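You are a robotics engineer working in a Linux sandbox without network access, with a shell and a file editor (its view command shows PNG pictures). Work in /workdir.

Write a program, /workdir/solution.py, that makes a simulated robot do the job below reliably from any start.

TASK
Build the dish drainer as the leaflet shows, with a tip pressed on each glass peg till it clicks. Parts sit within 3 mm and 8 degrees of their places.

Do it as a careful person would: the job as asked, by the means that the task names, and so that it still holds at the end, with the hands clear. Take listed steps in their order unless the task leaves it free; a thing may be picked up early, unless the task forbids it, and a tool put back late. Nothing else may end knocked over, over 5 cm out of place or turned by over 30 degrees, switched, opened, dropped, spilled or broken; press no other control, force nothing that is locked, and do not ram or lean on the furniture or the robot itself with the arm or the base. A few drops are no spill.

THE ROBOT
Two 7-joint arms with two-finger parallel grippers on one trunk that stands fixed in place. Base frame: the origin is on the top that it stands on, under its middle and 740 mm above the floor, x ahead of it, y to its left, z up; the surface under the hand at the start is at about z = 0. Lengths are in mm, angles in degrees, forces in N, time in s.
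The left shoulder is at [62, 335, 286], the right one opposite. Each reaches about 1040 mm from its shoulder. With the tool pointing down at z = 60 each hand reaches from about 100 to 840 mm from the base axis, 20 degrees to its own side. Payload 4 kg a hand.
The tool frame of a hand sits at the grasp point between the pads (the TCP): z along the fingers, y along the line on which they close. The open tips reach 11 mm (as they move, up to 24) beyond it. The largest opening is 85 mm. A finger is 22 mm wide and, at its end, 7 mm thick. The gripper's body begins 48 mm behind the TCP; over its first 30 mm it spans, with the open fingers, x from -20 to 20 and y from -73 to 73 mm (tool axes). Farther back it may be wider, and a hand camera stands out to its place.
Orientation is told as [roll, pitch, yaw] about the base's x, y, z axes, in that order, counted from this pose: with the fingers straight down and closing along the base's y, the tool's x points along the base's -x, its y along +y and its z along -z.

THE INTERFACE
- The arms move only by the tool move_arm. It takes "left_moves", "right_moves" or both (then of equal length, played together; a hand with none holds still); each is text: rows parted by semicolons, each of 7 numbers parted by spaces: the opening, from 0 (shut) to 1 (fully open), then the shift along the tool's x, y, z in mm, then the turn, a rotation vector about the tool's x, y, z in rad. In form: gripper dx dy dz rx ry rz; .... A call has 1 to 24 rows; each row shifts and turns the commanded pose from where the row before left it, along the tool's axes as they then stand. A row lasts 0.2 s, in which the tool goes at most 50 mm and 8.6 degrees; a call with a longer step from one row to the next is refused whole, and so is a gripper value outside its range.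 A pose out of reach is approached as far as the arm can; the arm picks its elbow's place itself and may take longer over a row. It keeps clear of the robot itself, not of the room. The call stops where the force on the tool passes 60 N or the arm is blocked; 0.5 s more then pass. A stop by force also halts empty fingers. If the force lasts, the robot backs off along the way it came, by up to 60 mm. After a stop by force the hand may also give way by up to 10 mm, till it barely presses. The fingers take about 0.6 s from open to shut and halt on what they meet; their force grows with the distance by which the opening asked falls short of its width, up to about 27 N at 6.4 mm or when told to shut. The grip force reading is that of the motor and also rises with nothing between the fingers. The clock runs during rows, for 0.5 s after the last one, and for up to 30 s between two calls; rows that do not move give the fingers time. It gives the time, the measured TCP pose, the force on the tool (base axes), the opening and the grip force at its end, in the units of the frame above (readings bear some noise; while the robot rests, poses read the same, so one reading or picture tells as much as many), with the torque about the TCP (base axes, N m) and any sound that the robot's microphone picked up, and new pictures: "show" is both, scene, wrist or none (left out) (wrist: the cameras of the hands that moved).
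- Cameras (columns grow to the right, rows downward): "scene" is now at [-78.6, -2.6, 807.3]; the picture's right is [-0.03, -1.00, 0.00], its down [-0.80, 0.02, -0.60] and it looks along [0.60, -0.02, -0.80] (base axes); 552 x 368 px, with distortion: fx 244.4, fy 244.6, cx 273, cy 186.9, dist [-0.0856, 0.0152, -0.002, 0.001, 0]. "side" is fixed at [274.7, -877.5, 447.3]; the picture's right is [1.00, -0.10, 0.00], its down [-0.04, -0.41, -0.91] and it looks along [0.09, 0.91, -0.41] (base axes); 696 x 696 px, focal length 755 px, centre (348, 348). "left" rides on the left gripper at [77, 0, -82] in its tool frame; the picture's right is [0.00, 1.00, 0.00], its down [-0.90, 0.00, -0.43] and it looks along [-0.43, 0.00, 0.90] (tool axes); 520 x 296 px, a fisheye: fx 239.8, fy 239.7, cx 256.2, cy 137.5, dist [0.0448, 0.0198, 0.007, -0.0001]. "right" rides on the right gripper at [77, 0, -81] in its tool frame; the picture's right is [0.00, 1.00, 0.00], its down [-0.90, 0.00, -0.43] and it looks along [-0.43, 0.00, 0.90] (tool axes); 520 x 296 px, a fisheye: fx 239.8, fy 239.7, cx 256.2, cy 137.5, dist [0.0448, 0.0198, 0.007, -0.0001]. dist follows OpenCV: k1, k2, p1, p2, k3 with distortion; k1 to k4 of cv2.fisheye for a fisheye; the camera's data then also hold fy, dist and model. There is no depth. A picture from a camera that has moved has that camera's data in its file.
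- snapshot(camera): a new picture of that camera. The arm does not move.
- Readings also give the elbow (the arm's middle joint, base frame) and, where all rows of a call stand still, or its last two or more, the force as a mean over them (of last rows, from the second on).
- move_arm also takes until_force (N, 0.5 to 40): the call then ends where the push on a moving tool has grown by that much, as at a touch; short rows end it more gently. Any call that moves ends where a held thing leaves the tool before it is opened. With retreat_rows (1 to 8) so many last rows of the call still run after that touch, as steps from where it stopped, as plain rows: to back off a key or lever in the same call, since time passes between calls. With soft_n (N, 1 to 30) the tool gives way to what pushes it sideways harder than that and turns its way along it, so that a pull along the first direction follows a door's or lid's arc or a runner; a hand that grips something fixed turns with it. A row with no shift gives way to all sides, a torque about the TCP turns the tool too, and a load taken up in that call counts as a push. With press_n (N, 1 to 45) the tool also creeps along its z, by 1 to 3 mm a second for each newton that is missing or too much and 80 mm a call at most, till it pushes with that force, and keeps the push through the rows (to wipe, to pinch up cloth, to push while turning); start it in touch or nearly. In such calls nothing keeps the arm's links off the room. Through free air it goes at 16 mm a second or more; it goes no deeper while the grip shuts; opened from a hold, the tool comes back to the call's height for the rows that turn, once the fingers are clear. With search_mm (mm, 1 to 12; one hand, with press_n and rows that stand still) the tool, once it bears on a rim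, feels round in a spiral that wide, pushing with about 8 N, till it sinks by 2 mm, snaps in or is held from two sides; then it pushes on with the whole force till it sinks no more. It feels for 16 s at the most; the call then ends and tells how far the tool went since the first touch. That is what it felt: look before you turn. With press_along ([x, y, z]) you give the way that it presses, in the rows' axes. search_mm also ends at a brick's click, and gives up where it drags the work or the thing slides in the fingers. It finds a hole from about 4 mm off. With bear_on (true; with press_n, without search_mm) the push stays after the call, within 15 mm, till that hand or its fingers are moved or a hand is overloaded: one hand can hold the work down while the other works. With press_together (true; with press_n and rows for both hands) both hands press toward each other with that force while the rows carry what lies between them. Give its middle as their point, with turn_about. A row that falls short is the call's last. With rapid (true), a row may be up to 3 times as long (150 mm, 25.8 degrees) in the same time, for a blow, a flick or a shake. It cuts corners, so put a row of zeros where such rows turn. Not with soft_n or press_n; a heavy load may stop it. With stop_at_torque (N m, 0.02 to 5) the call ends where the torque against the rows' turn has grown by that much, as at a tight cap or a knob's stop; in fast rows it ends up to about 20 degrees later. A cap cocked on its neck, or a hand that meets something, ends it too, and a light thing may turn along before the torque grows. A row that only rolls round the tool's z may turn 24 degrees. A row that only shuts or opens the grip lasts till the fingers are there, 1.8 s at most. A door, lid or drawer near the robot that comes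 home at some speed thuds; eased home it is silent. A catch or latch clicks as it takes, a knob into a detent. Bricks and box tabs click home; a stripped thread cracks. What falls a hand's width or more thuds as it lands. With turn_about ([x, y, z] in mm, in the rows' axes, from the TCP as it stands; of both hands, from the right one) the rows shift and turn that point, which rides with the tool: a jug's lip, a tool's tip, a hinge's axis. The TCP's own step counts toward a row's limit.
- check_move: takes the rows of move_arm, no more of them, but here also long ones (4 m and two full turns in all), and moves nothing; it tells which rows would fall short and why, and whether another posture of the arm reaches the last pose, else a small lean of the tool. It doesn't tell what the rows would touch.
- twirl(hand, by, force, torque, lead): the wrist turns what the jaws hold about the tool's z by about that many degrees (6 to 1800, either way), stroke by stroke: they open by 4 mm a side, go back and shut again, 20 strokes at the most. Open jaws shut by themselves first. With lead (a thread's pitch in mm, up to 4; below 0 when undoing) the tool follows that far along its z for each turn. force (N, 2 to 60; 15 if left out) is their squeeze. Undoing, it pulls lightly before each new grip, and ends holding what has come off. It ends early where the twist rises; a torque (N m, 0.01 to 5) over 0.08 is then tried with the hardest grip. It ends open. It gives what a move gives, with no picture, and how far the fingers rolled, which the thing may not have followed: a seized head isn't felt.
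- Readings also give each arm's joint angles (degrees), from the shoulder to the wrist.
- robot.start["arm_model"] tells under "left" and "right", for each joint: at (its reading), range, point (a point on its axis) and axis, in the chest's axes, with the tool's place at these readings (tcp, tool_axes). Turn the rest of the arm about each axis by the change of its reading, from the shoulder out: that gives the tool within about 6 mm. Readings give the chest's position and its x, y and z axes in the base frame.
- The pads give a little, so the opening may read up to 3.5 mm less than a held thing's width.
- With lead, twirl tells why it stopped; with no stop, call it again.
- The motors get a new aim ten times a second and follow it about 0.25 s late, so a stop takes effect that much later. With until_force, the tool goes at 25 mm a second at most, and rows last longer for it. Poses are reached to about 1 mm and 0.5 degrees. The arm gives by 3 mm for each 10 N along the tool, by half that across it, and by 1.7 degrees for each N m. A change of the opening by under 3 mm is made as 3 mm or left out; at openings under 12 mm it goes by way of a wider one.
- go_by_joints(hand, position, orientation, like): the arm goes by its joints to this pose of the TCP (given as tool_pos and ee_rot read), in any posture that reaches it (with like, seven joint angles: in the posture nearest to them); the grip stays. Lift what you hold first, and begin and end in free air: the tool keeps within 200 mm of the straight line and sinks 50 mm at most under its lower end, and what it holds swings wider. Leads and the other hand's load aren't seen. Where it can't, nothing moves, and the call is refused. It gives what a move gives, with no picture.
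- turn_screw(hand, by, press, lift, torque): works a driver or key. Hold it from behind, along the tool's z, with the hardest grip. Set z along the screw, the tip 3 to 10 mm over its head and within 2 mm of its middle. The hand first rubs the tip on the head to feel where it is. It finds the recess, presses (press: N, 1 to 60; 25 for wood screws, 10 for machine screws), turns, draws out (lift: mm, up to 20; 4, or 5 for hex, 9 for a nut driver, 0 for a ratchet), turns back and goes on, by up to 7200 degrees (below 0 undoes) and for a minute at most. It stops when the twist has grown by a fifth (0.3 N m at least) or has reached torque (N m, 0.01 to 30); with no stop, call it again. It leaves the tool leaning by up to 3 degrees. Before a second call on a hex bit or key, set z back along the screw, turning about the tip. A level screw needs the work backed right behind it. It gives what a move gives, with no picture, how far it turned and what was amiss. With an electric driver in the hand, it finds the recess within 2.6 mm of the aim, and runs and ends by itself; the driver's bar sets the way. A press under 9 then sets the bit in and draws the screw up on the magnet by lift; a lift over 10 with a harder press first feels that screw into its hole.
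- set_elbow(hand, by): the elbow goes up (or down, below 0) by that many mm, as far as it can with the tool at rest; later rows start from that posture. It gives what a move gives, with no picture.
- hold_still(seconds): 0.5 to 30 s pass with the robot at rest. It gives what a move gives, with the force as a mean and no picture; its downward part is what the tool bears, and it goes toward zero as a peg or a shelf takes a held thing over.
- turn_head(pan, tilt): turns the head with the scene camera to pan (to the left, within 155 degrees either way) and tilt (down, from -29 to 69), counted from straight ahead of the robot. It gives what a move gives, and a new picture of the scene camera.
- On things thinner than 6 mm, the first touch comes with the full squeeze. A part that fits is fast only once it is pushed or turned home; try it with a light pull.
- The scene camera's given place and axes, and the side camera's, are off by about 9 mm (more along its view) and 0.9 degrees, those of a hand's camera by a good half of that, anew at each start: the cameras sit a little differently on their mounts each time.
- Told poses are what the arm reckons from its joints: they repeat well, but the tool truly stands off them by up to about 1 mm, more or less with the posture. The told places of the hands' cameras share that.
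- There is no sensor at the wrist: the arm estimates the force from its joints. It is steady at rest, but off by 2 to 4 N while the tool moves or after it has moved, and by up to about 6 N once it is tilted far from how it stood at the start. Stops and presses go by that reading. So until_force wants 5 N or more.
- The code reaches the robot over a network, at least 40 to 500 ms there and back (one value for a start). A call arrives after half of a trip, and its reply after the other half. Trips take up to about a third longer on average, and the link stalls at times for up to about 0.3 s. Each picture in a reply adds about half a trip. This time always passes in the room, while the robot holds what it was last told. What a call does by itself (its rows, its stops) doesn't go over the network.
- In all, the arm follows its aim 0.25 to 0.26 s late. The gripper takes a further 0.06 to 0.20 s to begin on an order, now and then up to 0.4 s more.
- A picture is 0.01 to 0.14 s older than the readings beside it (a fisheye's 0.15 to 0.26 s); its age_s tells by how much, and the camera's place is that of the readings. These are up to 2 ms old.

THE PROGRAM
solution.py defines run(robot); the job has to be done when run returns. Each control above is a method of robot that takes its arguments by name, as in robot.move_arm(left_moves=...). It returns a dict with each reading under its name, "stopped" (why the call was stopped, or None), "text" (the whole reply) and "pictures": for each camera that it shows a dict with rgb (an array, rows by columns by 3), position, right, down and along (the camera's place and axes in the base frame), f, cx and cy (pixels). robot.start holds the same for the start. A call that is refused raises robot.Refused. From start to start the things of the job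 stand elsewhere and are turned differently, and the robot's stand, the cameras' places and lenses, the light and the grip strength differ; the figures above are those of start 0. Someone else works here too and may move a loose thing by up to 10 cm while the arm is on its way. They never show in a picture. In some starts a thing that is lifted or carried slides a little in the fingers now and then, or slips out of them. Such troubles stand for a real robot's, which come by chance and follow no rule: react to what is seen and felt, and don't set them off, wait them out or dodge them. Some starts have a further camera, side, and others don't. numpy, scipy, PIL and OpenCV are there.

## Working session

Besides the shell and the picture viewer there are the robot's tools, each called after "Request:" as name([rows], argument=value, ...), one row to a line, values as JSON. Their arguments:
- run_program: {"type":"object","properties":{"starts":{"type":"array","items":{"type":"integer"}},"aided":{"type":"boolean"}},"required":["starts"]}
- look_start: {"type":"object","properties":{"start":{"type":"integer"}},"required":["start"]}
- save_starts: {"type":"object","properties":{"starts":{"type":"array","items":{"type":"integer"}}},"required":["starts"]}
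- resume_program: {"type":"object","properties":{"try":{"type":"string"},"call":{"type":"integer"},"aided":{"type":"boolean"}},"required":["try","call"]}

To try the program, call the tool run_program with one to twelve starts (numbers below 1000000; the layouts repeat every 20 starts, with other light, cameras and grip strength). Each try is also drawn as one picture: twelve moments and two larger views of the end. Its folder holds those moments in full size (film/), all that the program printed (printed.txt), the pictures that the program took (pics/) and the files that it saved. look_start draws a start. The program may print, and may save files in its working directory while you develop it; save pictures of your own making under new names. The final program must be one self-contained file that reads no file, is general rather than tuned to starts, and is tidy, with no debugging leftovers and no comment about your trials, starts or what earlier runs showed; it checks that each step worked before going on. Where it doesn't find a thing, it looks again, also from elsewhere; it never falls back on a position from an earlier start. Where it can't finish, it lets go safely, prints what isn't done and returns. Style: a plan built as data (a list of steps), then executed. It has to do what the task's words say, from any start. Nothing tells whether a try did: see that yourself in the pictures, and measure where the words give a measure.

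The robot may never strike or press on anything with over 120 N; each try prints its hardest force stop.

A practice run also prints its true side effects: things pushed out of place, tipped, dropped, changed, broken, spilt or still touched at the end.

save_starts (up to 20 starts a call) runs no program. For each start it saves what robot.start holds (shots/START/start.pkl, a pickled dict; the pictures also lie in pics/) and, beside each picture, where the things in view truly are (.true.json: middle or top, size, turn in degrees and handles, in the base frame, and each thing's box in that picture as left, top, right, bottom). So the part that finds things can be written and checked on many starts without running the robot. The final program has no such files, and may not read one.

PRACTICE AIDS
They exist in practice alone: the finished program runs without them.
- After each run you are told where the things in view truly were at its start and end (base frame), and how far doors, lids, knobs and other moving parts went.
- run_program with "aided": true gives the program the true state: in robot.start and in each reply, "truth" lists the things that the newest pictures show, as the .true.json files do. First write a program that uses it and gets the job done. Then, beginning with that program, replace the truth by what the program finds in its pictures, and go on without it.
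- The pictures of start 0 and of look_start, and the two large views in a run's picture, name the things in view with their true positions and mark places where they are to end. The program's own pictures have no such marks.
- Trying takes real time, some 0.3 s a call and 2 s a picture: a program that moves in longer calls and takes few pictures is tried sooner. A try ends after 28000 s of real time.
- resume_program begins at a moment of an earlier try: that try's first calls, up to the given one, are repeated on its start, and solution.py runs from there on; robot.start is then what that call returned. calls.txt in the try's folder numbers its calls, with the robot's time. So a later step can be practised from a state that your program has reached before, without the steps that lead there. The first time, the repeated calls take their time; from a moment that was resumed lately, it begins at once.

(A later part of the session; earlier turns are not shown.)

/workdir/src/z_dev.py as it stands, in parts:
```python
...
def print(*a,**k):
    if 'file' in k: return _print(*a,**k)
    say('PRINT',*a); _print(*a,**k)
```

```bash
cd /workdir; grep -h RESULT runs/019_*/log.txt | head -80; cat t47.py; cat src/z_dev.py
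```

```text
[342s c125 r563 p68] RESULT T [] False
[333s c152 r641 p48] RESULT B [1.1, -1.3, 1.4, 1.2, 1.5, 1.4, 1.3, 0.8, 1.1, 0.8, 0.8, 0.8, 0.6, -0.5, -1.1, 6.0, 5.7] True
[378s c173 r732 p50] RESULT T [5.8] True
[649s c332 r1363 p79] RESULT E [-2.6, -1.6, -0.4, -0.3, -0.1, -0.8, -0.4, -0.6, -0.3, -0.4, -0.3, -0.7, -0.2, -0.6, -0.5, -2.6, -2.7, 5.7, -1.5, -1.8, -0.6, -0.6, -0.5, -0.3, -0.6, -0.8, -0.7, -0.4, -0.6, -0.8, 6.0] True
[695s c353 r1456 p83] RESULT B [5.9] True
[741s c374 r1552 p86] RESULT T [6.1] True
[787s c395 r1634 p89] RESULT B [6.4] True
[842s c419 r1729 p93] RESULT T [6.0] True
[225s c88 r442 p38] RESULT B [-0.9, -2.6, 1.3, 1.1, 1.3, 6.0] True
[278s c112 r542 p40] RESULT T [6.7] True
[624s c288 r1297 p80] RESULT E [-2.1, -2.4, -0.3, -0.4, 1.5, -0.5, -0.5, -0.4, -0.2, -0.3, 0.5, -0.4, 1.3, -0.7, -0.5, -1.4, -1.8, -0.6, -0.5, -0.4, -0.9, -0.8, -0.8, -0.6, -0.9, -0.6, -0.5, -0.4, -0.7, -0.8] False
[236s c82 r406 p44] RESULT B [6.5] True
[316s c123 r569 p49] RESULT T [0.0, -0.2, -0.1, -2.1, -0.1, 6.0] True
[568s c266 r1133 p73] RESULT E [-1.6, -0.7, -0.5, -0.2, -0.2, 0.2, -0.3, -0.4, -0.2, 0.4, -0.2, 0.3, 0.9, 0.1, 0.7, 5.9, 0.5, 0.5, -1.0, -1.4, -0.3, -1.4, -1.5, -1.3, 0.0, -1.1, 6.7] True
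[644s c302 r1316 p80] RESULT B [0.6, -1.5, 1.9, 2.2] True
[692s c323 r1417 p83] RESULT T [5.6] True
[740s c344 r1501 p87] RESULT B [5.9] True
[787s c365 r1582 p90] RESULT T [6.0] True
[828s c385 r1664 p93] RESULT E [5.9] True
[209s c79 r373 p40] RESULT T [5.9] True
[247s c100 r447 p42] RESULT B [5.3] True
[585s c305 r1194 p73] RESULT E [5.4, -0.6, -0.5, -0.4, -0.4, -0.7, -0.6, -0.4, -0.2, -0.2, -0.6, -0.4, -0.6, -0.1, -0.6, -0.7, 0.2, -0.4, -0.3, 0.1, 0.0, -0.1, 5.9, -0.9, -1.4, -0.7, -0.4, -0.4, -0.0, -0.5, -0.5, -0.1, -0.0, -0.5, -0.2, 6.4] True
[627s c326 r1286 p76] RESULT B [5.7] True
[670s c347 r1375 p79] RESULT T [5.8] True
[713s c368 r1456 p82] RESULT B [5.8] True
[996s c544 r2102 p118] RESULT E [-0.8, -0.9, -0.5, -0.7, -0.6, -0.4, -0.3, -0.5, -0.2, -0.3, -0.6, -0.2, 1.8, -0.3, -0.3, -1.3, -1.0, 0.1, 0.2, 0.2, 0.1, 6.1, -0.9, -1.6, 0.0, -0.5, -0.3, -0.1, -0.0, -0.2, 0.0, -0.3, 0.8, 0.7, 6.2] True
[225s c80 r385 p36] RESULT B [1.8, -1.1, 6.5] True
[512s c234 r979 p68] RESULT T [-0.7, -0.7, -0.3, -0.6, -0.1, -0.5, -0.3, -0.2, -0.0, -2.2, -0.2, -2.7, -0.0, -0.6, -0.5, -3.0, -3.1, -0.7, -0.5, -0.3, -0.5, -0.5, -0.8, -0.4, -0.7, -0.5, -0.5, -0.4, -0.5, -0.8] False
[235s c85 r417 p36] RESULT B [0.3, -1.8, 6.5] True
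[297s c114 r535 p40] RESULT T [-0.5, -0.7, 5.9] True
[340s c134 r616 p42] RESULT E [5.6] True
[388s c155 r693 p45] RESULT B [6.4] True
[436s c176 r786 p47] RESULT T [6.1] True
[485s c197 r888 p50] RESULT B [6.4] True
[535s c218 r999 p54] RESULT T [6.3] True
[595s c246 r1144 p60] RESULT E [-1.2, 0.2, 5.7] True
[645s c267 r1251 p64] RESULT B [6.2] True
[209s c87 r394 p34] RESULT T [0.2, 0.1, 0.6, 0.3, 6.4] True
[251s c108 r465 p36] RESULT B [5.6] True
[305s c137 r577 p40] RESULT E [1.1, -0.1, 6.2] True
[347s c158 r657 p42] RESULT B [6.0] True
[389s c179 r739 p44] RESULT T [6.3] True
[431s c200 r816 p46] RESULT B [6.5] True
[474s c222 r900 p48] RESULT E [5.9] True
[511s c242 r976 p51] RESULT T [6.1] True
[554s c263 r1077 p55] RESULT B [6.2] True
import sys,re,glob,numpy as np
np.set_printoptions(suppress=True,precision=1)
def replies(d):
    R={}
    for b in open(d+'/replies.txt').read().split('--- ')[1:]:
        n=int(b.split()[0]); R[n]=b
    return R
def val(b,k): return np.array(eval(re.search(k+r': (\[.*?\])',b).group(1)))
for d in sys.argv[1:]:
    d='runs/'+d; R=replies(d); L=open(d+'/log.txt').read().split('===== divider')[1].split('=====')[0].split('PRINT')[0].split('\n'); rows=[]
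    for l in L:
        m=re.search(r"c(\d+) .*mv (\d+) \{'until_force': (\d+)\} foot (\[.*?\])",l)
        if m and int(m.group(2))>=7:
            b=R[int(m.group(1))]; arm='left' if 'left_moves' in b.split('\n')[0] else 'right'
            p,r=val(b,arm+'_tool_pos'),val(b,arm+'_ee_rot'); f=np.array(m.group(4)[1:-1].split(),float)
            from scipy.spatial.transform import Rotation
            foot=p+Rotation.from_euler('xyz',r,degrees=True).apply([0,0,-103]); rows.append((foot,r,f,'stopped' in l))
    print(d,arm,'  '.join(f"{(a-rows[0][0]).round(1)}{'x' if s else ' ok'}" for a,r,f,s in rows).replace('  ',' ').replace('  ',' '),'| est end',rows[-1][2][:3])


# ======== development hooks
import pickle as _pk, time as _tm, os as _os
np.set_printoptions(suppress=True, linewidth=200, precision=2)
cv2.setNumThreads(1)
_LOG = dict(slot=None, views=[], n=0, t0=_tm.time(), rig=None, scene=None)
def six(T): v=twist_of(T); return np.r_[v[:3],np.degrees(v[3:])].round(2)
def desc(p):
    T=p.T; return f"{p.kind.name.split()[-1]}{p.middle.round(1).tolist()} tilt{np.degrees(np.arccos(T[2,2].clip(-1,1))):.0f} yaw{np.degrees(np.arctan2(T[1,1],T[0,1]))-90:.0f} d{p.seen_from:.0f} L{p.lead:.2f}"
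def say(*a):
    r=_LOG['rig']; print(f"[{r.reading['time']:.0f}s c{_LOG['n']} r{_tm.time()-_LOG['t0']:.0f} p{_tm.process_time():.0f}]",*a,file=open('log.txt','a'))
def _wrap(cls,name):
    def deco(f):
        old=getattr(cls,name)
        setattr(cls,name,lambda *a,**k: f(old,*a,**k))
    return deco
@_wrap(Rig,'__init__')
def _(old,s,robot): old(s,robot); _LOG['rig']=s; _pk.dump({k:v for k,v in robot.start.items() if k!='pictures'},open('start.pkl','wb'))
@_wrap(Scene,'__init__')
def _(old,s,rig): old(s,rig); _LOG['scene']=s
@_wrap(Rig,'call')
def _(old,s,c,**k):
    old(s,c,**k); _LOG['n']+=1
    with open('replies.txt','a') as f: f.write(f"--- {_LOG['n']} {c} { {a:(b if len(str(b))<60 else str(b)[:60]+'..') for a,b in k.items()} }\n{s.reading['text']}\n")
    r=s.reading; extra=[l for l in r['text'].split('\n') if l and not l.startswith(('left joints allow','right joints allow','left_','right_','time','chest','head pan','truth','picture'))]
    for arm in s.arms:
        sl=_LOG['slot']
        if sl and arm.load and c=='move_arm' and f'{arm.name}_moves' in k and 'show' not in k:
            P=arm.T@arm.load.T; G=_LOG['scene'].goal(sl); d=six(inverse(G)@sl.kind.nearest(P,G))
            say('    mv',len(k[f'{arm.name}_moves'].split(';')),{a:b for a,b in k.items() if 'moves' not in a},'foot',d.round(1),'F',np.round(arm.read('contact_force'),1),'w',arm.opening,*[e.split('; the commanded')[0].replace('the force on the tool changed by as much as was asked','F')[:170] for e in extra]); return
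    if r['stopped'] or any('sound' in e for e in extra): say('    !',c,*[e[:170] for e in extra])
def _pstate(p): return dict(kind=p.kind.name,chain=[(f.T.copy(),f.expected.copy(),f.spread.copy()) for f in p.chain],seen=p.seen_from,standing=p.standing,slot=p.slot.name if p.slot else None,home=p.home,lead=p.lead,inspected=p.inspected,fast=p.fast)
@_wrap(Arm,'look')
def _(old,s):
    v=old(s); sc=_LOG['scene']; r=s.rig.reading; i=len(_LOG['views']); v.number=i; _LOG['views'].append(1)
    _os.makedirs('views',exist_ok=True)
    _pk.dump(dict(cam=s.name,pic=r['pictures'].get(s.name),reading={k:x for k,x in r.items() if k!='pictures'},error={a.name:a.error for a in s.rig.arms},mount=s.mount.T.copy(),mount0=s.mount.expected,mounts={a.name:a.mount and a.mount.T.copy() for a in s.rig.arms},asked={a.name:a.asked for a in s.rig.arms},held=s.held_width,
        kit=sc.kit.T.copy(),parts=[_pstate(p) for p in sc.parts],load=_pstate(s.load) if s.load else None,grasp=tuple(s.job.grasp) if s.job else None,clutter=sc.clutter,call=_LOG['n']),open(f'views/{i}.pkl','wb'))
    return v
@_wrap(Scene,'update')
def _(old,s,view,*a,**k):
    before=list(s.parts); t=_tm.time(); r=old(s,view,*a,**k)
    gone=[p for p in before if p not in s.parts]; new=[p for p in s.parts if p not in before]
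    if gone or new or a: say(f"  view {getattr(view,'number','-')} ({_tm.time()-t:.1f}s)",*['-'+desc(p)+';' for p in gone],*['+'+desc(p)+';' for p in new])
    return r
@_wrap(Lookout,'fit_camera')
def _(old,s,arm,views,first):
    r=old(s,arm,views,first); say('camera',arm.name,r,six(inverse(arm.mount.expected)@arm.mount.T),'kit',six(s.scene.kit.T),'err',six(arm.error)); return r
@_wrap(Lookout,'search')
def _(old,s,*a,**k):
    r=old(s,*a,**k); say('search done; missing',[k.name for k in s.scene.missing()]); return r
@_wrap(Chooser,'job')
def _(old,s,part,goals,depth,*a,**k):
    t=_tm.time(); j=old(s,part,goals,depth,*a,**k)
    f=lambda T:f"tilt{np.degrees(np.arccos(-T[2,2].clip(-1,1))):.0f} cam{np.degrees(np.arctan2(T[1,0],T[0,0])):.0f}"
    say(f'job {_tm.time()-t:.1f}s',desc(part),j and f"{j.pick.arm.name} g{[g is j.grasp for g in part.kind.grasps].index(True)} cost{j.cost:.2f} pick {f(j.pick.path[1][0])} place {f(j.place.path[1][0])}"); return j
@_wrap(Handler,'take')
def _(old,s,job):
    old(s,job); a=job.pick.arm; say('  taken w',a.held_width,'load',six(job.grasp.T@a.load.T).round(1))
@_wrap(Handler,'align')
def _(old,s,arm,*a,**k):
    e0=arm.T; l0=arm.load.T; r=old(s,arm,*a,**k); L=arm.load; m=carry(arm.T@L.T,L.kind.middle)
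    tr=[np.array(t['centre'])-m for t in s.rig.reading.get('truth') or [] if t['name']==L.kind.name]; tr=[d for d in tr if np.linalg.norm(d)<25]
    say('  align',len(_LOG['views'])-1,'load',six(arm.load.T@inverse(l0)).round(1),'tool',six(inverse(e0)@arm.T)[:3].round(1),f'ok {r:.2f}',*[f'TRUE{(d@arm.T[:3,:3]).round(1)}' for d in tr]); return r
@_wrap(Handler,'gauge')
def _(old,s,arm,slot):
    l0=arm.load.T; r=old(s,arm,slot); say('  gauge',six(arm.load.T@inverse(l0))[:3].round(1)); return r
@_wrap(Scene,'forget')
def _(old,s,part): say('  FORGET',desc(part)); return old(s,part)
@_wrap(Rig,'head_view')
def _(old,s,*a):
    v=old(s,*a); _os.makedirs('views',exist_ok=True); _pk.dump(dict(pic=s.reading['pictures']['scene'],reading={k:x for k,x in s.reading.items() if k!='pictures'}),open(f"views/head{_LOG['n']}.pk",'wb')); return v
@_wrap(Handler,'insert')
def _(old,s,job,slot):
    _LOG['slot']=slot
    try: return old(s,job,slot)
    finally: _LOG['slot']=None
@_wrap(Handler,'press_home')
def _(old,s,part): say('  PRESS_HOME'); return old(s,part)
@_wrap(Handler,'set_down')
def _(old,s,place): say('  SET_DOWN',place.path[1][0][:3,3].round()); return old(s,place)
@_wrap(Scene,'misfit')
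def _(old,s,part,views):
    r=old(s,part,views); say('  misfit',part.slot.name,[v.number for v in views],r and np.round(r,1),r and round(agreement(s.refine(part,views,(2,)),1.2),2)); return r
@_wrap(Builder,'review')
def _(old,s): say('===== REVIEW'); return old(s)
class _TimeUp(BaseException): pass
@_wrap(Builder,'advance')
def _(old,s,slot):
    if s.rig.reading['time']>_LOG.get('limit',2200): raise _TimeUp()
    return old(s,slot)
_START=int(_os.getcwd().split('start')[-1]) if 'start' in _os.getcwd() else -1
_run=run
def run(robot):
    try: _run(robot)
    except _TimeUp: print('TIME UP')
    except Exception:
        import traceback; say(traceback.format_exc()); raise
@_wrap(Builder,'carry_out')
def _(old,s,slot): say('=====',slot.name); return old(s,slot)
_print=print
def print(*a,**k):
    if 'file' in k: return _print(*a,**k)
    say('PRINT',*a); _print(*a,**k)
```

```bash
cd /workdir; awk '/===== divider/{n++} n==1' runs/019_start105/log.txt | cut -c1-200 | head -90
```

```text
[144s c47 r258 p34] ===== divider
[144s c47 r259 p34] job 0.3s divider[358.2, -384.7, 58.0] tilt0 yaw-0 d0 L1.00 right g0 cost1.54 pick tilt0 cam-0 place tilt1 cam0
[153s c51 r269 p34]   view 14 (0.1s)
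[161s c55 r279 p34]   taken w 36.1 load [ 0.9  0.   0.2  0.  -0.4  0. ]
[162s c56 r282 p35]     mv 3 {} foot [   6.4 -232.6   98.    -0.2   -1.4   -0.9] F [ 0.1  1.1 -0.8] w 36.1
[166s c58 r288 p35]     mv 2 {} foot [-0.  -1.  86.5 -0.4  0.1 -0.3] F [ 0.3  0.3 -0.7] w 36.1
[167s c59 r292 p35]   align 15 load [-0.1  0.2  0.5  0.2 -1.8 -0.4] tool [ 0.4 -0.5  0.1] ok 0.62 TRUE[ 0.2  0.1 -0.6]
[170s c60 r296 p35]     mv 4 {'until_force': 7} foot [-0.4  0.5 79.2  0.1  0.2 -0.2] F [ 0.5 -0.4 -0.6] w 36.1
[171s c61 r300 p36]   align 16 load [-0.5  0.4 -0.2  0.4  0.3 -0.1] tool [ 0.6  0.  -0.1] ok 0.62 TRUE[ 0.8  0.6 -0.8]
[173s c62 r303 p36]     mv 4 {'until_force': 7} foot [ 0.4 -0.5 75.2 -0.1  0.1  0.4] F [ 0.6 -0.8 -1.3] w 36.1
[175s c63 r309 p36]     mv 10 {'until_force': 7} foot [ 0.6 -0.1 70.9 -0.   0.1  0.4] F [-0.2  0.2 -1.3] w 36.1 stopped in row 9 (right hand): F
[176s c64 r311 p36]     mv 2 {} foot [-0.2 -0.2 76.7 -0.1  0.1  0.4] F [ 0.6  0.6 -2.5] w 36.1
[178s c65 r314 p36]   align 17 load [ 0.2 -0.   0.1 -0.1 -0.2  0.1] tool [ 0.2 -0.2 -0. ] ok 0.65 TRUE[ 0.4  0.  -0.5]
[180s c66 r317 p36]     mv 4 {'until_force': 7} foot [-0.4 -4.1 75.2 -0.2  0.1 -0.1] F [ 0.9  0.9 -0.4] w 36.1
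[182s c67 r324 p36]     mv 13 {'until_force': 7} foot [-0.1 -3.5 73.3 -0.2  0.1 -0.1] F [-0.4  0.3 -0.5] w 36.1 stopped in row 7 (right hand): F
[182s c67 r324 p36]   gauge [-0.5 -0.   1.3]
[183s c68 r326 p36]     mv 2 {} foot [-0.9 -3.7 76.4 -0.2  0.1 -0.1] F [-0.4 -0.3 -0.9] w 36.1
[184s c69 r330 p37]   align 18 load [-0.   0.1 -0.7  0.1  0.2 -0.2] tool [ 0.2  0.  -0.2] ok 0.65 TRUE[ 0.6  0.1 -1.8]
[186s c70 r333 p37]     mv 4 {'until_force': 7} foot [ 0.3 -0.4 74.3 -0.1 -0.1  0.4] F [ 0.2  1.4 -0.4] w 36.1
[189s c71 r338 p37]     mv 9 {'until_force': 7} foot [ 0.7 -0.3 70.6 -0.1 -0.1  0.4] F [ 1.3 -0.4  1.2] w 36.1 stopped in row 9 (right hand): F
[190s c72 r340 p37]     mv 2 {} foot [ 0.4 -0.6 76.5 -0.  -0.1  0.4] F [ 1.2  0.3 -0.7] w 36.1
[191s c73 r345 p38]   align 19 load [ 0.1 -0.   0.2  0.  -0.1 -0. ] tool [ 0.2 -0.1 -0.3] ok 0.66 TRUE[ 0.4  0.6 -1.7]
[193s c74 r348 p38]     mv 3 {'until_force': 7} foot [-1.6  0.1 75.  -0.1  0.1  0. ] F [ 1.5  0.4 -0.6] w 36.1
[196s c75 r354 p38]     mv 9 {'until_force': 7} foot [-1.1  0.2 70.8 -0.1  0.1  0. ] F [0.3 0.5 0.2] w 36.1 stopped in row 9 (right hand): F
[197s c76 r356 p38]     mv 2 {} foot [-1.4 -0.5 76.8 -0.1  0.1  0. ] F [ 0.4 -0.4 -0.6] w 36.1
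[198s c77 r360 p39]   align 20 load [-0.2  0.1 -0.   0.1  0.1 -0.1] tool [ 0.  -0.1 -0.2] ok 0.61 TRUE[ 0.5  0.6 -1.2]
[200s c78 r363 p39]     mv 3 {'until_force': 7} foot [ 1.1 -0.  74.3 -0.1 -0.   0.4] F [ 0.5 -0.9 -1. ] w 36.1
[202s c79 r368 p39]     mv 9 {'until_force': 7} foot [ 1.  -0.2 70.5 -0.1 -0.   0.4] F [ 0.  -0.2  0.9] w 36.1 stopped in row 8 (right hand): F
[203s c80 r371 p39]     mv 2 {} foot [ 0.8 -0.5 76.9 -0.1 -0.   0.4] F [-0.2  1.   0. ] w 36.1
[204s c81 r375 p39]   align 21 load [ 0.4 -0.   0.1  0.  -0.2  0.1] tool [-0.   0.1 -0.1] ok 0.66 TRUE[ 0.   0.5 -1.2]
[206s c82 r378 p39]     mv 2 {'until_force': 7} foot [ 0.2 -1.1 75.1  0.2  0.2  0.1] F [-0.1  0.2 -1.1] w 36.1
[209s c83 r383 p39]     mv 10 {'until_force': 7} foot [ 0.4 -0.9 70.6  0.1  0.2  0.1] F [0.9 0.2 0.1] w 36.1 stopped in row 10 (right hand): F
[210s c84 r385 p39]     mv 2 {} foot [ 0.1 -1.4 76.7  0.2  0.2  0.1] F [ 0.5  0.6 -0.5] w 36.1
[211s c85 r389 p40]   align 22 load [ 0.  -0.1 -0.1 -0.2  0.   0. ] tool [0.  0.1 0.1] ok 0.65 TRUE[ 0.6  0.3 -1.3]
[213s c86 r392 p40]     mv 4 {'until_force': 7} foot [-0.2  1.4 74.5 -0.   0.1  0.1] F [ 0.9  0.7 -0.9] w 36.1
[216s c87 r397 p40]     mv 9 {'until_force': 7} foot [ 0.5  1.6 70.7 -0.   0.1  0.1] F [0.3 0.2 0.1] w 36.1 stopped in row 8 (right hand): F
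[217s c88 r399 p40]     mv 2 {} foot [ 0.7  1.5 77.7  0.1 -0.   0.1] F [ 0.3 -0.1 -0.6] w 36.1
[218s c89 r403 p40]   align 23 load [ 0.1  0.2  0.   0.2 -0.  -0. ] tool [-0.1  0.1  0.1] ok 0.63 TRUE[ 0.2  0.5 -1.7]
[220s c90 r406 p40]     mv 4 {'until_force': 7} foot [-1.4 -1.4 74.9 -0.1  0.3  0.2] F [ 0.1 -0.4 -0.4] w 36.1
[222s c91 r411 p40]     mv 9 {'until_force': 7} foot [-0.9 -1.3 71.2 -0.1  0.3  0.2] F [ 0.5 -0.7 -0.1] w 36.1 stopped in row 8 (right hand): F
[224s c92 r413 p41]     mv 2 {} foot [-1.7 -1.7 76.9 -0.1  0.3  0.2] F [ 0.7  0.4 -1.6] w 36.1
[225s c93 r417 p41]   align 24 load [-0.6  0.1 -0.   0.   0.3 -0. ] tool [ 0.2 -0.2  0.3] ok 0.61 TRUE[ 0.4  0.6 -1.7]
[227s c94 r420 p41]     mv 4 {'until_force': 7} foot [ 1.8  1.3 75.4  0.3 -0.2  0.2] F [ 0.2  0.4 -1. ] w 36.1
[229s c95 r425 p41]     mv 10 {'until_force': 7} foot [ 1.2  1.4 70.9  0.2 -0.1  0.2] F [-0.3 -0.6  0.2] w 36.1 stopped in row 10 (right hand): F
[230s c96 r427 p41]     mv 2 {} foot [ 1.5  1.7 77.2  0.3 -0.2  0.2] F [ 0.1  0.6 -1.7] w 36.1
[232s c97 r431 p42]   align 25 load [ 0.5 -0.  -0.  -0.  -0.2  0. ] tool [-0.2  0.2  0.1] ok 0.65 TRUE[ 0.5  0.5 -1.1]
[234s c98 r434 p42]     mv 3 {'until_force': 7} foot [-1.2  1.7 75.2 -0.2  0.1  0.3] F [ 0.7 -0.6 -0.5] w 36.1
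[236s c99 r440 p42]     mv 10 {'until_force': 7} foot [-1.1  1.4 71.2 -0.2  0.1  0.3] F [0.1 0.2 0.2] w 36.1 stopped in row 9 (right hand): F
[237s c100 r442 p42]     mv 2 {} foot [-1.2  1.5 76.8 -0.1  0.1  0.4] F [-0.2  0.5 -1.5] w 36.1
[238s c101 r447 p42]   align 26 load [ 0.1  0.   0.1  0.  -0.1 -0. ] tool [ 0.  -0.1  0.2] ok 0.60 TRUE[ 0.6  0.6 -1.6]
[241s c102 r449 p42]     mv 4 {'until_force': 7} foot [ 0.4 -1.4 75.6  0.1 -0.   0.3] F [ 0.6  0.6 -0.1] w 36.1
[243s c103 r454 p42]     mv 10 {'until_force': 7} foot [ 0.7 -0.9 71.2  0.1 -0.   0.3] F [0.3 1.  1.4] w 36.1 stopped in row 9 (right hand): F
[244s c104 r457 p42]     mv 2 {} foot [ 0.6 -0.8 77.3  0.2 -0.   0.3] F [ 0.1  0.7 -0.3] w 36.1
[245s c105 r460 p43]   align 27 load [-0.3 -0.  -0.  -0.1  0.2  0.1] tool [-0.1 -0.   0.4] ok 0.64 TRUE[ 0.1  0.  -1.3]
[247s c106 r463 p43]     mv 4 {'until_force': 7} foot [-2.   0.6 74.1  0.1 -0.   0.1] F [-0.1 -0.1 -0.6] w 36.1
[250s c107 r468 p43]     mv 9 {'until_force': 7} foot [-1.8 -0.  71.2  0.1 -0.  -0. ] F [0.2 0.1 0.5] w 36.1 stopped in row 8 (right hand): F
[251s c108 r471 p43]     mv 2 {} foot [-2.9 -0.  77.   0.1 -0.  -0. ] F [ 1.1  0.3 -0.6] w 36.1
[252s c109 r474 p44]   align 28 load [-0.3 -0.  -0.1  0.1  0.2 -0.3] tool [ 0.1 -0.   0.2] ok 0.62 TRUE[ 0.4  0.4 -1.4]
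[254s c110 r478 p44]     mv 5 {'until_force': 7} foot [ 2.4  1.1 75.   0.5  0.  -0.3] F [0.1 0.5 0.2] w 36.1
[257s c111 r484 p44]     mv 9 {'until_force': 7} foot [ 2.5  0.5 71.4  0.1  0.   0.1] F [-1.1 -0.1  2.4] w 36.1 stopped in row 8 (right hand): F
[258s c112 r486 p44]     mv 2 {} foot [ 2.8  0.4 76.7  0.1 -0.1 -0. ] F [ 0.  -1.2  0.2] w 36.1
[259s c113 r489 p44]   align 29 load [ 0.6 -0.   0.2 -0.1 -0.4  0.4] tool [-0.2  0.2  0.2] ok 0.65 TRUE[ 0.7  0.6 -1.9]
[261s c114 r493 p44]     mv 5 {'until_force': 7} foot [ 0.4 -3.6 75.6 -0.5  0.1  0.1] F [ 0.1  0.4 -0.9] w 36.1
[264s c115 r498 p44]     mv 10 {'until_force': 7} foot [-0.  -2.4 72.5 -0.  -0.   0.1] F [ 0.   0.4 -0.2] w 36.1 stopped in row 8 (right hand): F
[265s c116 r501 p44]     mv 2 {} foot [-0.5 -2.6 76.8 -0.  -0.   0.1] F [ 0.7  1.2 -0.4] w 36.1
[266s c117 r504 p45]   align 30 load [-0.2 -0.  -0.2 -0.   0.2 -0.1] tool [ 0.3 -0.4  0.4] ok 0.63 TRUE[ 0.6 -0.1 -1.4]
[268s c118 r508 p45]     mv 5 {'until_force': 7} foot [ 1.2  3.1 75.5  0.3 -0.4 -0.2] F [ 1.3  0.7 -0.6] w 36.1
[270s c119 r513 p45]     mv 10 {'until_force': 7} foot [ 0.5  2.8 73.1  0.2  0.2 -0.1] F [1.4 0.  0.2] w 36.1 stopped in row 7 (right hand): F
[271s c120 r516 p45]     mv 1 {} foot [-0.5  3.  77.5 -0.   0.2 -0.1] F [ 0.8  0.8 -0.7] w 36.1
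[271s c120 r516 p45] PRINT divider: the pot divider does not go in
[278s c124 r528 p45]   align 31 load [-1.6 -0.1  0.2 -0.2  1.6  0. ] tool [ 0.3  0.4 -0.6] ok 0.65 TRUE[-0.  -0.3 -1.6]
[281s c126 r534 p46]   align 32 load [ 0.2  0.  -0.1  0.2 -1.1  0.1] tool [-0.3  0.2 -0.2] ok 0.61 TRUE[ 1.4 -0.3 -1. ]
[288s c129 r551 p46]     ! move_arm stopped in row 13 (right hand): the force on the tool changed by as much as was asked; the commanded pose now lies on the row's line, as far along as the tool got
[292s c132 r559 p46] job 0.1s divider[358.2, -384.7, 58.0] tilt0 yaw-0 d0 L1.00 right g0 cost1.39 pick tilt0 cam-0 place tilt1 cam-0
[294s c134 r563 p46]   view 33 (0.1s)
[302s c138 r574 p46]   taken w 36.1 load [ 0.1  0.  -0.1  0.   0.2  0. ]
[304s c139 r576 p46]     mv 3 {} foot [   4.2 -235.3   96.1   -0.    -0.6    0.2] F [ 0.6  0.7 -1. ] w 36.1
[308s c141 r583 p46]     mv 2 {} foot [ 0.2 -1.4 85.8 -0.3  0.   0. ] F [-0.3  0.6  0.7] w 36.1
[309s c142 r587 p47]   align 34 load [ 0.3  0.5  0.4  0.8 -0.9  0.2] tool [-0.2 -0.6  0. ] ok 0.66 TRUE[-0.2  0.4 -0.8]
[311s c143 r590 p47]     mv 4 {'until_force': 7} foot [-0.2  0.1 79.1  0.1  0.2 -0.2] F [ 0.2 -0.1 -0.6] w 36.1
[312s c144 r594 p47]   align 35 load [-0.4  0.  -0.3 -0.   0.2 -0.1] tool [ 0.2 -0.  -0. ] ok 0.64 TRUE[ 0.3  0.4 -0.9]
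[314s c145 r596 p47]     mv 4 {'until_force': 7} foot [ 0.2 -0.2 75.2 -0.2  0.1 -0.1] F [ 0.4 -0.8 -1.6] w 36.1
[317s c146 r602 p47]     mv 10 {'until_force': 7} foot [ 0.8 -0.9 66.3 -0.4 -0.2 -0.1] F [-0.2  0.7 -0.2] w 36.1
[323s c147 r615 p47]     mv 24 {'until_force': 9} foot [ 0.7 -0.8 30.2 -0.3 -0.1 -0. ] F [-0.8  1.2  0. ] w 36.1
[328s c148 r630 p47]     mv 24 {'until_force': 9} foot [ 1.  -1.2 -0.1 -0.3 -0.2 -0. ] F [-1.7  1.   0.1] w 36.1 stopped in row 23 (right hand): F
[329s c149 r633 p47]     mv 1 {} foot [ 1.1 -1.2  0.  -0.2 -0.1 -0. ] F [-2.5  1.8  0.1] w 36.1
[333s c152 r641 p47]   misfit divider [36] [-1.8  1.2] 0.94
[333s c152 r641 p48] RESULT B [1.1, -1.3, 1.4, 1.2, 1.5, 1.4, 1.3, 0.8, 1.1, 0.8, 0.8, 0.8, 0.6, -0.5, -1.1, 6.0, 5.7] True
```

```bash
cd /workdir; for s in 111 117 47; do echo == $s; awk '/===== divider/{n++} n==1' runs/019_start$s/log.txt | grep -v "mv [1-3] " | cut -c1-170 | head -32; done
```

```text
== 111
[143s c46 r256 p32] ===== divider
[143s c46 r256 p33] job 0.3s divider[358.5, -334.3, 58.8] tilt0 yaw-0 d0 L1.00 right g0 cost1.52 pick tilt0 cam-0 place tilt1 cam-0
[152s c50 r267 p33]   view 13 (0.1s)
[160s c54 r282 p33]   taken w 36.0 load [-0.   0.  -0.2  0.   0.   0. ]
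[167s c58 r295 p33]   align 14 load [-1.1 -0.6 -0.6 -0.9  0.2 -0.6] tool [-0.2  0.2 -0.4] ok 0.85 TRUE[0.3 1.  0.9]
[169s c59 r299 p33]     mv 4 {'until_force': 7} foot [-0.6 -0.7 78.3 -0.1  0.1 -0. ] F [-1.1  0.4  0.4] w 36.0
[170s c60 r304 p34]   align 15 load [-0.2  0.   0.1 -0.1  0.  -0. ] tool [ 0.2 -0.5 -0.4] ok 0.71 TRUE[-0.6  0.5  1.2]
[173s c61 r307 p34]     mv 4 {'until_force': 7} foot [-0.4 -0.5 74.6 -0.1  0.2  0. ] F [ 0.7 -0.1  1.1] w 36.0
[175s c62 r312 p34]     mv 9 {'until_force': 7} foot [ 0.  -0.2 72.9 -0.2  0.2  0. ] F [-0.5  0.   2.6] w 36.0 stopped in row 6 (right hand): F
[177s c64 r318 p35]   align 16 load [-0.1 -0.1  0.  -0.   0.  -0. ] tool [ 0.  -0.2  0.2] ok 0.71 TRUE[0.2 1.1 1.1]
[179s c65 r321 p35]     mv 4 {'until_force': 7} foot [ 0.2 -4.2 75.1 -0.2  0.2  0. ] F [-0.3 -0.2  0.8] w 36.0
[181s c66 r327 p35]     mv 13 {'until_force': 7} foot [ 0.2 -4.3 74.7 -0.3  0.2  0. ] F [ 0.2 -0.8  1.7] w 36.0 stopped in row 5 (right hand): F
[181s c66 r327 p35]   gauge [-1.2  0.1  2.6]
[183s c68 r334 p35]   align 17 load [-0.3 -0.1 -0.9  0.1  0.4 -0.2] tool [-0.1  0.1  0.1] ok 0.76 TRUE[ 0.4  1.5 -0.6]
[186s c69 r337 p35]     mv 5 {'until_force': 7} foot [ 0.4 -0.2 74.9  0.2 -0.4  0.2] F [ 0.8 -0.3  1.6] w 36.0
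[188s c70 r343 p35]     mv 9 {'until_force': 7} foot [-0.2 -0.9 70.8 -0.3  0.2  0.2] F [ 0.2 -0.4  2.5] w 36.0 stopped in row 9 (right hand): F
[191s c72 r350 p36]   align 18 load [-0.2 -0.   0.1 -0.   0.1  0.1] tool [0.  0.  0.1] ok 0.74 TRUE[ 1.1  1.  -0.4]
[195s c74 r359 p36]     mv 9 {'until_force': 7} foot [-1.9 -0.9 70.9 -0.1 -0.1  0.4] F [ 0.4 -0.6  1.8] w 36.0 stopped in row 8 (right hand): F
[198s c76 r365 p37]   align 19 load [-0.  -0.1  0.1 -0.  -0.  -0. ] tool [-0.1  0.1  0.4] ok 0.71 TRUE[ 1.1  1.7 -0.6]
[202s c78 r375 p37]     mv 9 {'until_force': 7} foot [ 0.8  0.  70.7 -0.  -0.2  0.2] F [-0.4  0.2  0.7] w 36.0 stopped in row 9 (right hand): F
[204s c80 r382 p37]   align 20 load [ 0.1 -0.   0.1 -0.  -0.1  0. ] tool [ 0.  -0.1  0.3] ok 0.72 TRUE[ 0.8  1.6 -1. ]
[209s c82 r391 p37]     mv 9 {'until_force': 7} foot [ 0.  -0.9 66.  -0.   0.2  0.2] F [0.  1.2 2.3] w 36.0
[214s c83 r410 p37]     mv 24 {'until_force': 9} foot [-0.9 -0.8 29.8 -0.2  0.2  0.2] F [1.9 0.8 1.6] w 36.0
[220s c84 r428 p37]     mv 24 {'until_force': 9} foot [-0.5  0.5 -1.4 -0.2  0.1  0.2] F [-0.3  0.6  1. ] w 36.0 stopped in row 24 (right hand): F
[225s c88 r442 p38]   misfit divider [21] [-1.2  0.2] 0.99
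[225s c88 r442 p38] RESULT B [-0.9, -2.6, 1.3, 1.1, 1.3, 6.0] True
== 117
[158s c50 r261 p33] ===== divider
[158s c50 r261 p33] job 0.3s divider[358.1, -485.0, 58.3] tilt0 yaw-0 d0 L1.00 right g0 cost1.56 pick tilt0 cam-0 place tilt1 cam-0
[168s c54 r273 p33]   view 15 (0.1s)
[177s c58 r286 p33]   taken w 36.0 load [ 0.4  0.   0.4  0.  -0.3  0. ]
[184s c62 r299 p34]   align 16 load [-0.1 -0.4  1.3 -0.1 -1.   0.1] tool [-0.  -0.4 -0.6] ok 0.74 TRUE[ 0.7 -0.2 -0.7]
[186s c63 r303 p34]     mv 4 {'until_force': 7} foot [ 0.1  0.1 79.4  0.1  0.1 -0.2] F [3.  1.  1.2] w 36.0
[188s c64 r308 p34]   align 17 load [-0.1  0.2 -0.   0.3  0.  -0.2] tool [-0.  -0.3 -0. ] ok 0.71 TRUE[ 0.5 -0.  -0.5]
[190s c65 r311 p34]     mv 4 {'until_force': 7} foot [-0.2 -0.2 74.7  0.3  0.3  0. ] F [2.1 2.1 1.4] w 36.0
[193s c66 r317 p34]     mv 9 {'until_force': 7} foot [ 0.7 -0.1 70.2  0.3  0.2  0. ] F [1.2 2.1 0.7] w 36.0 stopped in row 9 (right hand): F
[195s c68 r324 p35]   align 18 load [ 0.   0.   0.1  0.  -0.  -0. ] tool [ 0.2 -0.  -0.3] ok 0.71 TRUE[ 0.5  0.3 -0.8]
[200s c70 r333 p35]     mv 13 {'until_force': 7} foot [ 0.5 -3.7 73.1 -0.1 -0.1  0.1] F [-0.1  2.5  0.5] w 36.0 stopped in row 7 (right hand): F
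[200s c70 r333 p35]   gauge [-0.4  0.   1.1]
[202s c72 r340 p35]   align 19 load [-0.1  0.2 -0.4  0.2  0.2 -0.2] tool [ 0.3 -0.   0.2] ok 0.72 TRUE[ 0.8  0.3 -1.9]
[205s c73 r343 p36]     mv 4 {'until_force': 7} foot [-0.8 -0.5 74.4 -0.3 -0.   0.3] F [ 0.6  0.  -0.4] w 36.0
[208s c74 r348 p36]     mv 9 {'until_force': 7} foot [-0.6 -0.5 65.5 -0.2 -0.   0.3] F [ 0.4  0.9 -0.2] w 36.0
[213s c75 r359 p36]     mv 24 {'until_force': 9} foot [-0.  -0.6 29.4 -0.2 -0.   0.3] F [ 0.4 -0.7  0.2] w 36.0
[219s c76 r374 p36]     mv 24 {'until_force': 9} foot [ 0.4 -0.8 -1.6 -0.3  0.2  0.4] F [1.3 2.  1.2] w 36.0 stopped in row 24 (right hand): F
[225s c80 r385 p36]   misfit divider [20] [-2.1  0.3] 0.81
[225s c80 r385 p36] RESULT B [1.8, -1.1, 6.5] True
== 47
[169s c55 r291 p32] ===== divider
[169s c55 r291 p32] job 0.3s divider[308.2, -284.8, 58.3] tilt0 yaw-0 d0 L1.00 right g0 cost1.75 pick tilt0 cam-0 place tilt1 cam-0
[178s c59 r306 p33]   view 15 (1.5s)
[188s c63 r320 p33]   taken w 35.9 load [ 1.6  0.   0.6  0.  -0.2  0. ]
[195s c67 r334 p34]   align 16 load [-1.1 -0.1 -0.1 -0.2  0.2  0.3] tool [ 0.4  0.2 -0.3] ok 0.76 TRUE[0.8 0.3 0.2]
[197s c68 r338 p34]     mv 4 {'until_force': 7} foot [ 0.2 -0.6 78.8 -0.2  0.3 -0.2] F [-0.6 -0.8  0.9] w 35.9
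[199s c69 r342 p35]   align 17 load [-0.3  0.1  0.2  0.2  0.1 -0.2] tool [ 0.3 -0.2 -0.2] ok 0.72 TRUE[ 0.1  0.9 -0.2]
[204s c71 r350 p35]     mv 10 {'until_force': 7} foot [ 0.6 -0.2 71.7  0.3 -0.1 -0. ] F [-0.4 -1.3  1.7] w 35.9 stopped in row 9 (right hand): F
[206s c73 r357 p35]   align 18 load [-0.1 -0.   0.2  0.   0.  -0. ] tool [ 0.4  0.3 -0.3] ok 0.70 TRUE[ 0.4  0.8 -0.2]
[210s c75 r365 p35]     mv 13 {'until_force': 7} foot [ 0.6 -3.5 73.7 -0.1 -0.1  0.1] F [-0.7 -1.5  3. ] w 35.9 stopped in row 6 (right hand): F
[210s c75 r365 p35]   gauge [-0.7 -0.   1.8]
[213s c77 r371 p36]   align 19 load [-0.4  0.1 -0.4  0.1  0.3  0.1] tool [-0.3  0.2  0.8] ok 0.73 TRUE[ 1.1  0.2 -1.6]
[215s c78 r375 p36]     mv 4 {'until_force': 7} foot [-0.1 -0.4 74.9 -0.1  0.1 -0.2] F [-0.4 -2.   1.6] w 35.9
[218s c79 r379 p36]     mv 9 {'until_force': 7} foot [-0.7 -0.6 65.5 -0.1  0.1 -0.2] F [-1.  -1.7  1.4] w 35.9
[224s c80 r391 p36]     mv 24 {'until_force': 9} foot [-0.8 -0.4 29.5 -0.1  0.1 -0.2] F [-1.2 -0.9  0.6] w 35.9
[229s c81 r404 p36]     mv 24 {'until_force': 9} foot [-1.  -0.2 -1.5 -0.   0.1 -0.2] F [-0.5  0.   3. ] w 35.9 stopped in row 24 (right hand): F
[235s c85 r417 p36]   misfit divider [20] [-2.2  0.5] 0.97
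[235s c85 r417 p36] RESULT B [0.3, -1.8, 6.5] True
```

```bash
cd /workdir; cat t46.py; cat dev.py | head -80; python3 - <<'E'
import pickle
v=pickle.load(open('runs/019_start105/views/17.pkl','rb'))
for t in v['reading']['truth']:
    if t['name'] in('pot divider','cutlery pot'): print(t)
E
```

```text
from dev import *
ims=[]
for run,i in [(a.split(':')[0],int(a.split(':')[1])) for a in sys.argv[1:]]:
    R=Run(run); v=R.view(i); a=R.arm; sc=R.scene; pot=sc.fitted('pot')
    sc.locate(v,[pot] if pot else []); a.adopt(v); ld=a.load
    e=fit([sc.sight(v,v.robot[-1:])],ld.chain[:1],(6,3,2),2.0)
    e2=fit([sc.sight(v,[pot.body])],pot.chain[:1],(2,),2.0) if pot else []
    print(i,'load',six(inverse(ld.chain[0].expected)@ld.chain[0].T),round(agreement(e,1.2),2),'pot',pot and six(inverse(sc.kit.T@pot.slot.place)@POT.nearest(pot.T,sc.kit.T)),a.job.grasp.T[:3,3].round())
    c=carry(a.T@ld.T,(0,0,40)); ims.append(around(v,draw(e+e2,4),c,4,(70,75)))
    ims.append(around(v,cv2.resize(v.rgb[::-1,::-1,::-1],None,fx=4,fy=4,interpolation=cv2.INTER_CUBIC),c,4,(70,75)))
montage(ims,2 if len(ims)<6 else 4)
import pickle,sys,glob,time,json
for f in sorted(glob.glob('/workdir/src/[a-y]_*.py')): exec(compile(open(f).read(),f,'exec'))
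np.set_printoptions(suppress=True,linewidth=200,precision=2)
def six(T): v=twist_of(T); return np.r_[v[:3],np.degrees(v[3:])].round(2)
def draw(groups,s=2,flip=True):
    v=groups[0].view; im=cv2.resize(v.rgb[:,:,::-1],None,fx=s,fy=s,interpolation=cv2.INTER_CUBIC)
    for e in groups:
        if e.view is not v: continue
        for p,ok in zip(v.pixels(e.points()),e.confirmed()):
            x,y=((p+.5)*s-.5).round().astype(int); im[max(y,0):y+2,max(x,0):x+2]=(0,255,0) if ok else (0,0,255)
    return np.ascontiguousarray(im[::-1,::-1]) if flip and v.fisheye else im
def montage(ims,cols,name='v/m.png'):
    H=max(i.shape[0] for i in ims);W=max(i.shape[1] for i in ims)
    ims=[np.pad(i,((0,H-i.shape[0]),(0,W-i.shape[1]),(0,0))) for i in ims]
    while len(ims)%cols: ims.append(ims[0]*0)
    cv2.imwrite(name,np.vstack([np.hstack(ims[i:i+cols]) for i in range(0,len(ims),cols)]))
def byview(groups):
    d={}
    for e in groups: d.setdefault(id(e.view),[]).append(e)
    return list(d.values())
class FR:
    class Refused(Exception): pass
def fake(s):
    r=FR(); r.start=pickle.load(open(f'shots/{s}/start.pkl','rb')); return Rig(r)
def truth(s):
    return list({(t['name'],tuple(t['centre'])):t for f in glob.glob(f'shots/{s}/pics/*.true.json') for t in json.load(open(f))['things']}.values())
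def paint(view,bodies,s=2,flip=True):
    im=cv2.resize(view.rgb[:,:,::-1],None,fx=s,fy=s,interpolation=cv2.INTER_CUBIC); eye=view.T[:3,3]
    for b in bodies:
        m=b.model.at(chained(b.chain)); P=m.outline(eye,.6/s/view.focal[0]*2)[0]
        P=P[m.cast(eye,unit(P-eye))[0]>np.linalg.norm(P-eye,axis=1)-.5]; px=view.pixels(P); px=((px[view.inside(px,0)]+.5)*s-.5).round().astype(int)
        im[px[:,1],px[:,0]]=(255,0,255)
    return np.ascontiguousarray(im[::-1,::-1]) if flip and view.fisheye else im
def desc(p):
    T=p.T; return f"{p.kind.name.split()[-1]}{p.middle.round(1).tolist()} tilt{np.degrees(np.arccos(T[2,2].clip(-1,1))):.0f} yaw{np.degrees(np.arctan2(T[1,1],T[0,1]))-90:.0f} d{p.seen_from:.0f} L{p.lead:.2f}"
KN={k.name:k for k in KINDS}
class Run:
    """replays the saved views of a run"""
    def __init__(s,run):
        s.run=run if '/' in run else 'runs/'+run; r=FR(); r.start=pickle.load(open(s.run+'/start.pkl','rb')); s.rig=Rig(r); s.scene=Scene(s.rig); s.truth=r.start.get('truth')
        s.n=len(glob.glob(s.run+'/views/*.pkl')); s.mover=Mover(s.rig,s.scene); s.lookout=Lookout(s.rig,s.scene,s.mover)
        s.rig.call=lambda *a,**k:None
    def raw(s,i): return pickle.load(open(f'{s.run}/views/{i}.pkl','rb'))
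    def part(s,p):
        ch=[]
        for T,E,sp in p['chain']: f=Frame(E); f.T=T; f.spread=sp; ch.append(f)
        q=Part(KN[p['kind']],ch,p['seen'],p['standing']); q.slot=p['slot'] and next(x for x in PLAN if x.name==p['slot']); q.home=p.get('home',True); q.lead=p.get('lead',q.lead); q.inspected=p.get('inspected',False); q.fast=p.get('fast',True); return q
    def view(s,i,state=True):
        d=s.raw(i); s.rig.reading=dict(d['reading'],pictures={d['cam']:d['pic']}); arm=[a for a in s.rig.arms if a.name==d['cam']][0]; s.arm=arm; s.d=d
        if state:
            for a in s.rig.arms: a.error=d['error'][a.name]; a.load=None
            arm.mount=Frame(d['mount']); s.scene.kit=Frame(d['kit']); s.scene.parts=[s.part(p) for p in d['parts']]; s.scene.clutter=d['clutter']
            arm.load=s.part(d['load']) if d['load'] else None; arm.job=d['grasp'] and Job(None,Grasp(*d['grasp']),None,None,0); arm.held_width=d.get('held') or arm.opening
        v=arm.look(); v.number=i; return v
    def calibrated(s):
        try: kit,mounts,errors=pickle.load(open(s.run+'/cal.pkl','rb'))
        except FileNotFoundError:
            s.scene.kit=Frame(s.raw(0)['kit'])
            for k,arm in enumerate(s.rig.arms):
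                vs=[s.view(i,False) for i in range(4*k,4*k+4)]; assert s.lookout.fit_camera(arm,vs,k==0)
            kit,mounts,errors=s.scene.kit.T,[a.mount.T for a in s.rig.arms],[a.error for a in s.rig.arms]; pickle.dump((kit,mounts,errors),open(s.run+'/cal.pkl','wb'))
        s.scene.kit=Frame(kit); s.scene.parts=s.scene.stocked()
        for a,m,e in zip(s.rig.arms,mounts,errors): a.mount=Frame(m); a.error=e
        return s
def tdesc(T): return ' '.join(f"{t['name'].split()[-1]}{[int(x) for x in t['centre']]}y{t['yaw']:.0f}t{t['tilt']}" for t in T if t['name'] not in('plate hoop','glass peg','pot divider'))
def around(v,im,point,s,r=(80,60)):
    x,y=((v.size-1-v.pixels(point))*s).astype(int); rx,ry=r[0]*s,r[1]*s; im=np.pad(im,((ry,ry),(rx,rx),(0,0))); x=np.clip(x,0,v.size[0]*s); y=np.clip(y,0,v.size[1]*s); return im[y:y+2*ry,x:x+2*rx]
def near(R,kind,p): return min((q for q in R.scene.parts if q.kind is kind),key=lambda q:np.linalg.norm(q.middle-p))
def reading_at(R,n):
    txt=open(R.run+'/replies.txt').read().split(f'--- {n} ')[1].split('\n--- ')[0]; rd=dict(R.rig.reading)
    for l in txt.split('\n'):
        k,_,x=l.partition(': ')
        if k in rd and k!='text':
            try: rd[k]=eval(x)
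            except Exception: pass
    R.rig.reading=rd
    for a in R.rig.arms: a.steady=a.told
    return txt.split('\n')[0]
def tc(T): return f"{T[:3,3].round().tolist()} tilt{np.degrees(np.arccos(-T[2,2].clip(-1,1))):.0f} cam{np.degrees(np.arctan2(T[1,0],T[0,0])):.0f}"
{'name': 'cutlery pot', 'centre': [356.0, -152.0, 60.0], 'size': [56.0, 90.0, 78.0], 'yaw': -90.0, 'tilt': 0, 'foot_top_z': [21.0, 99.0]}
{'name': 'pot divider', 'centre': [355.0, -151.0, 149.0], 'size': [49.0, 12.0, 94.0], 'yaw': -90.0, 'tilt': 1, 'foot_top_z': [102.0, 197.0]}
```

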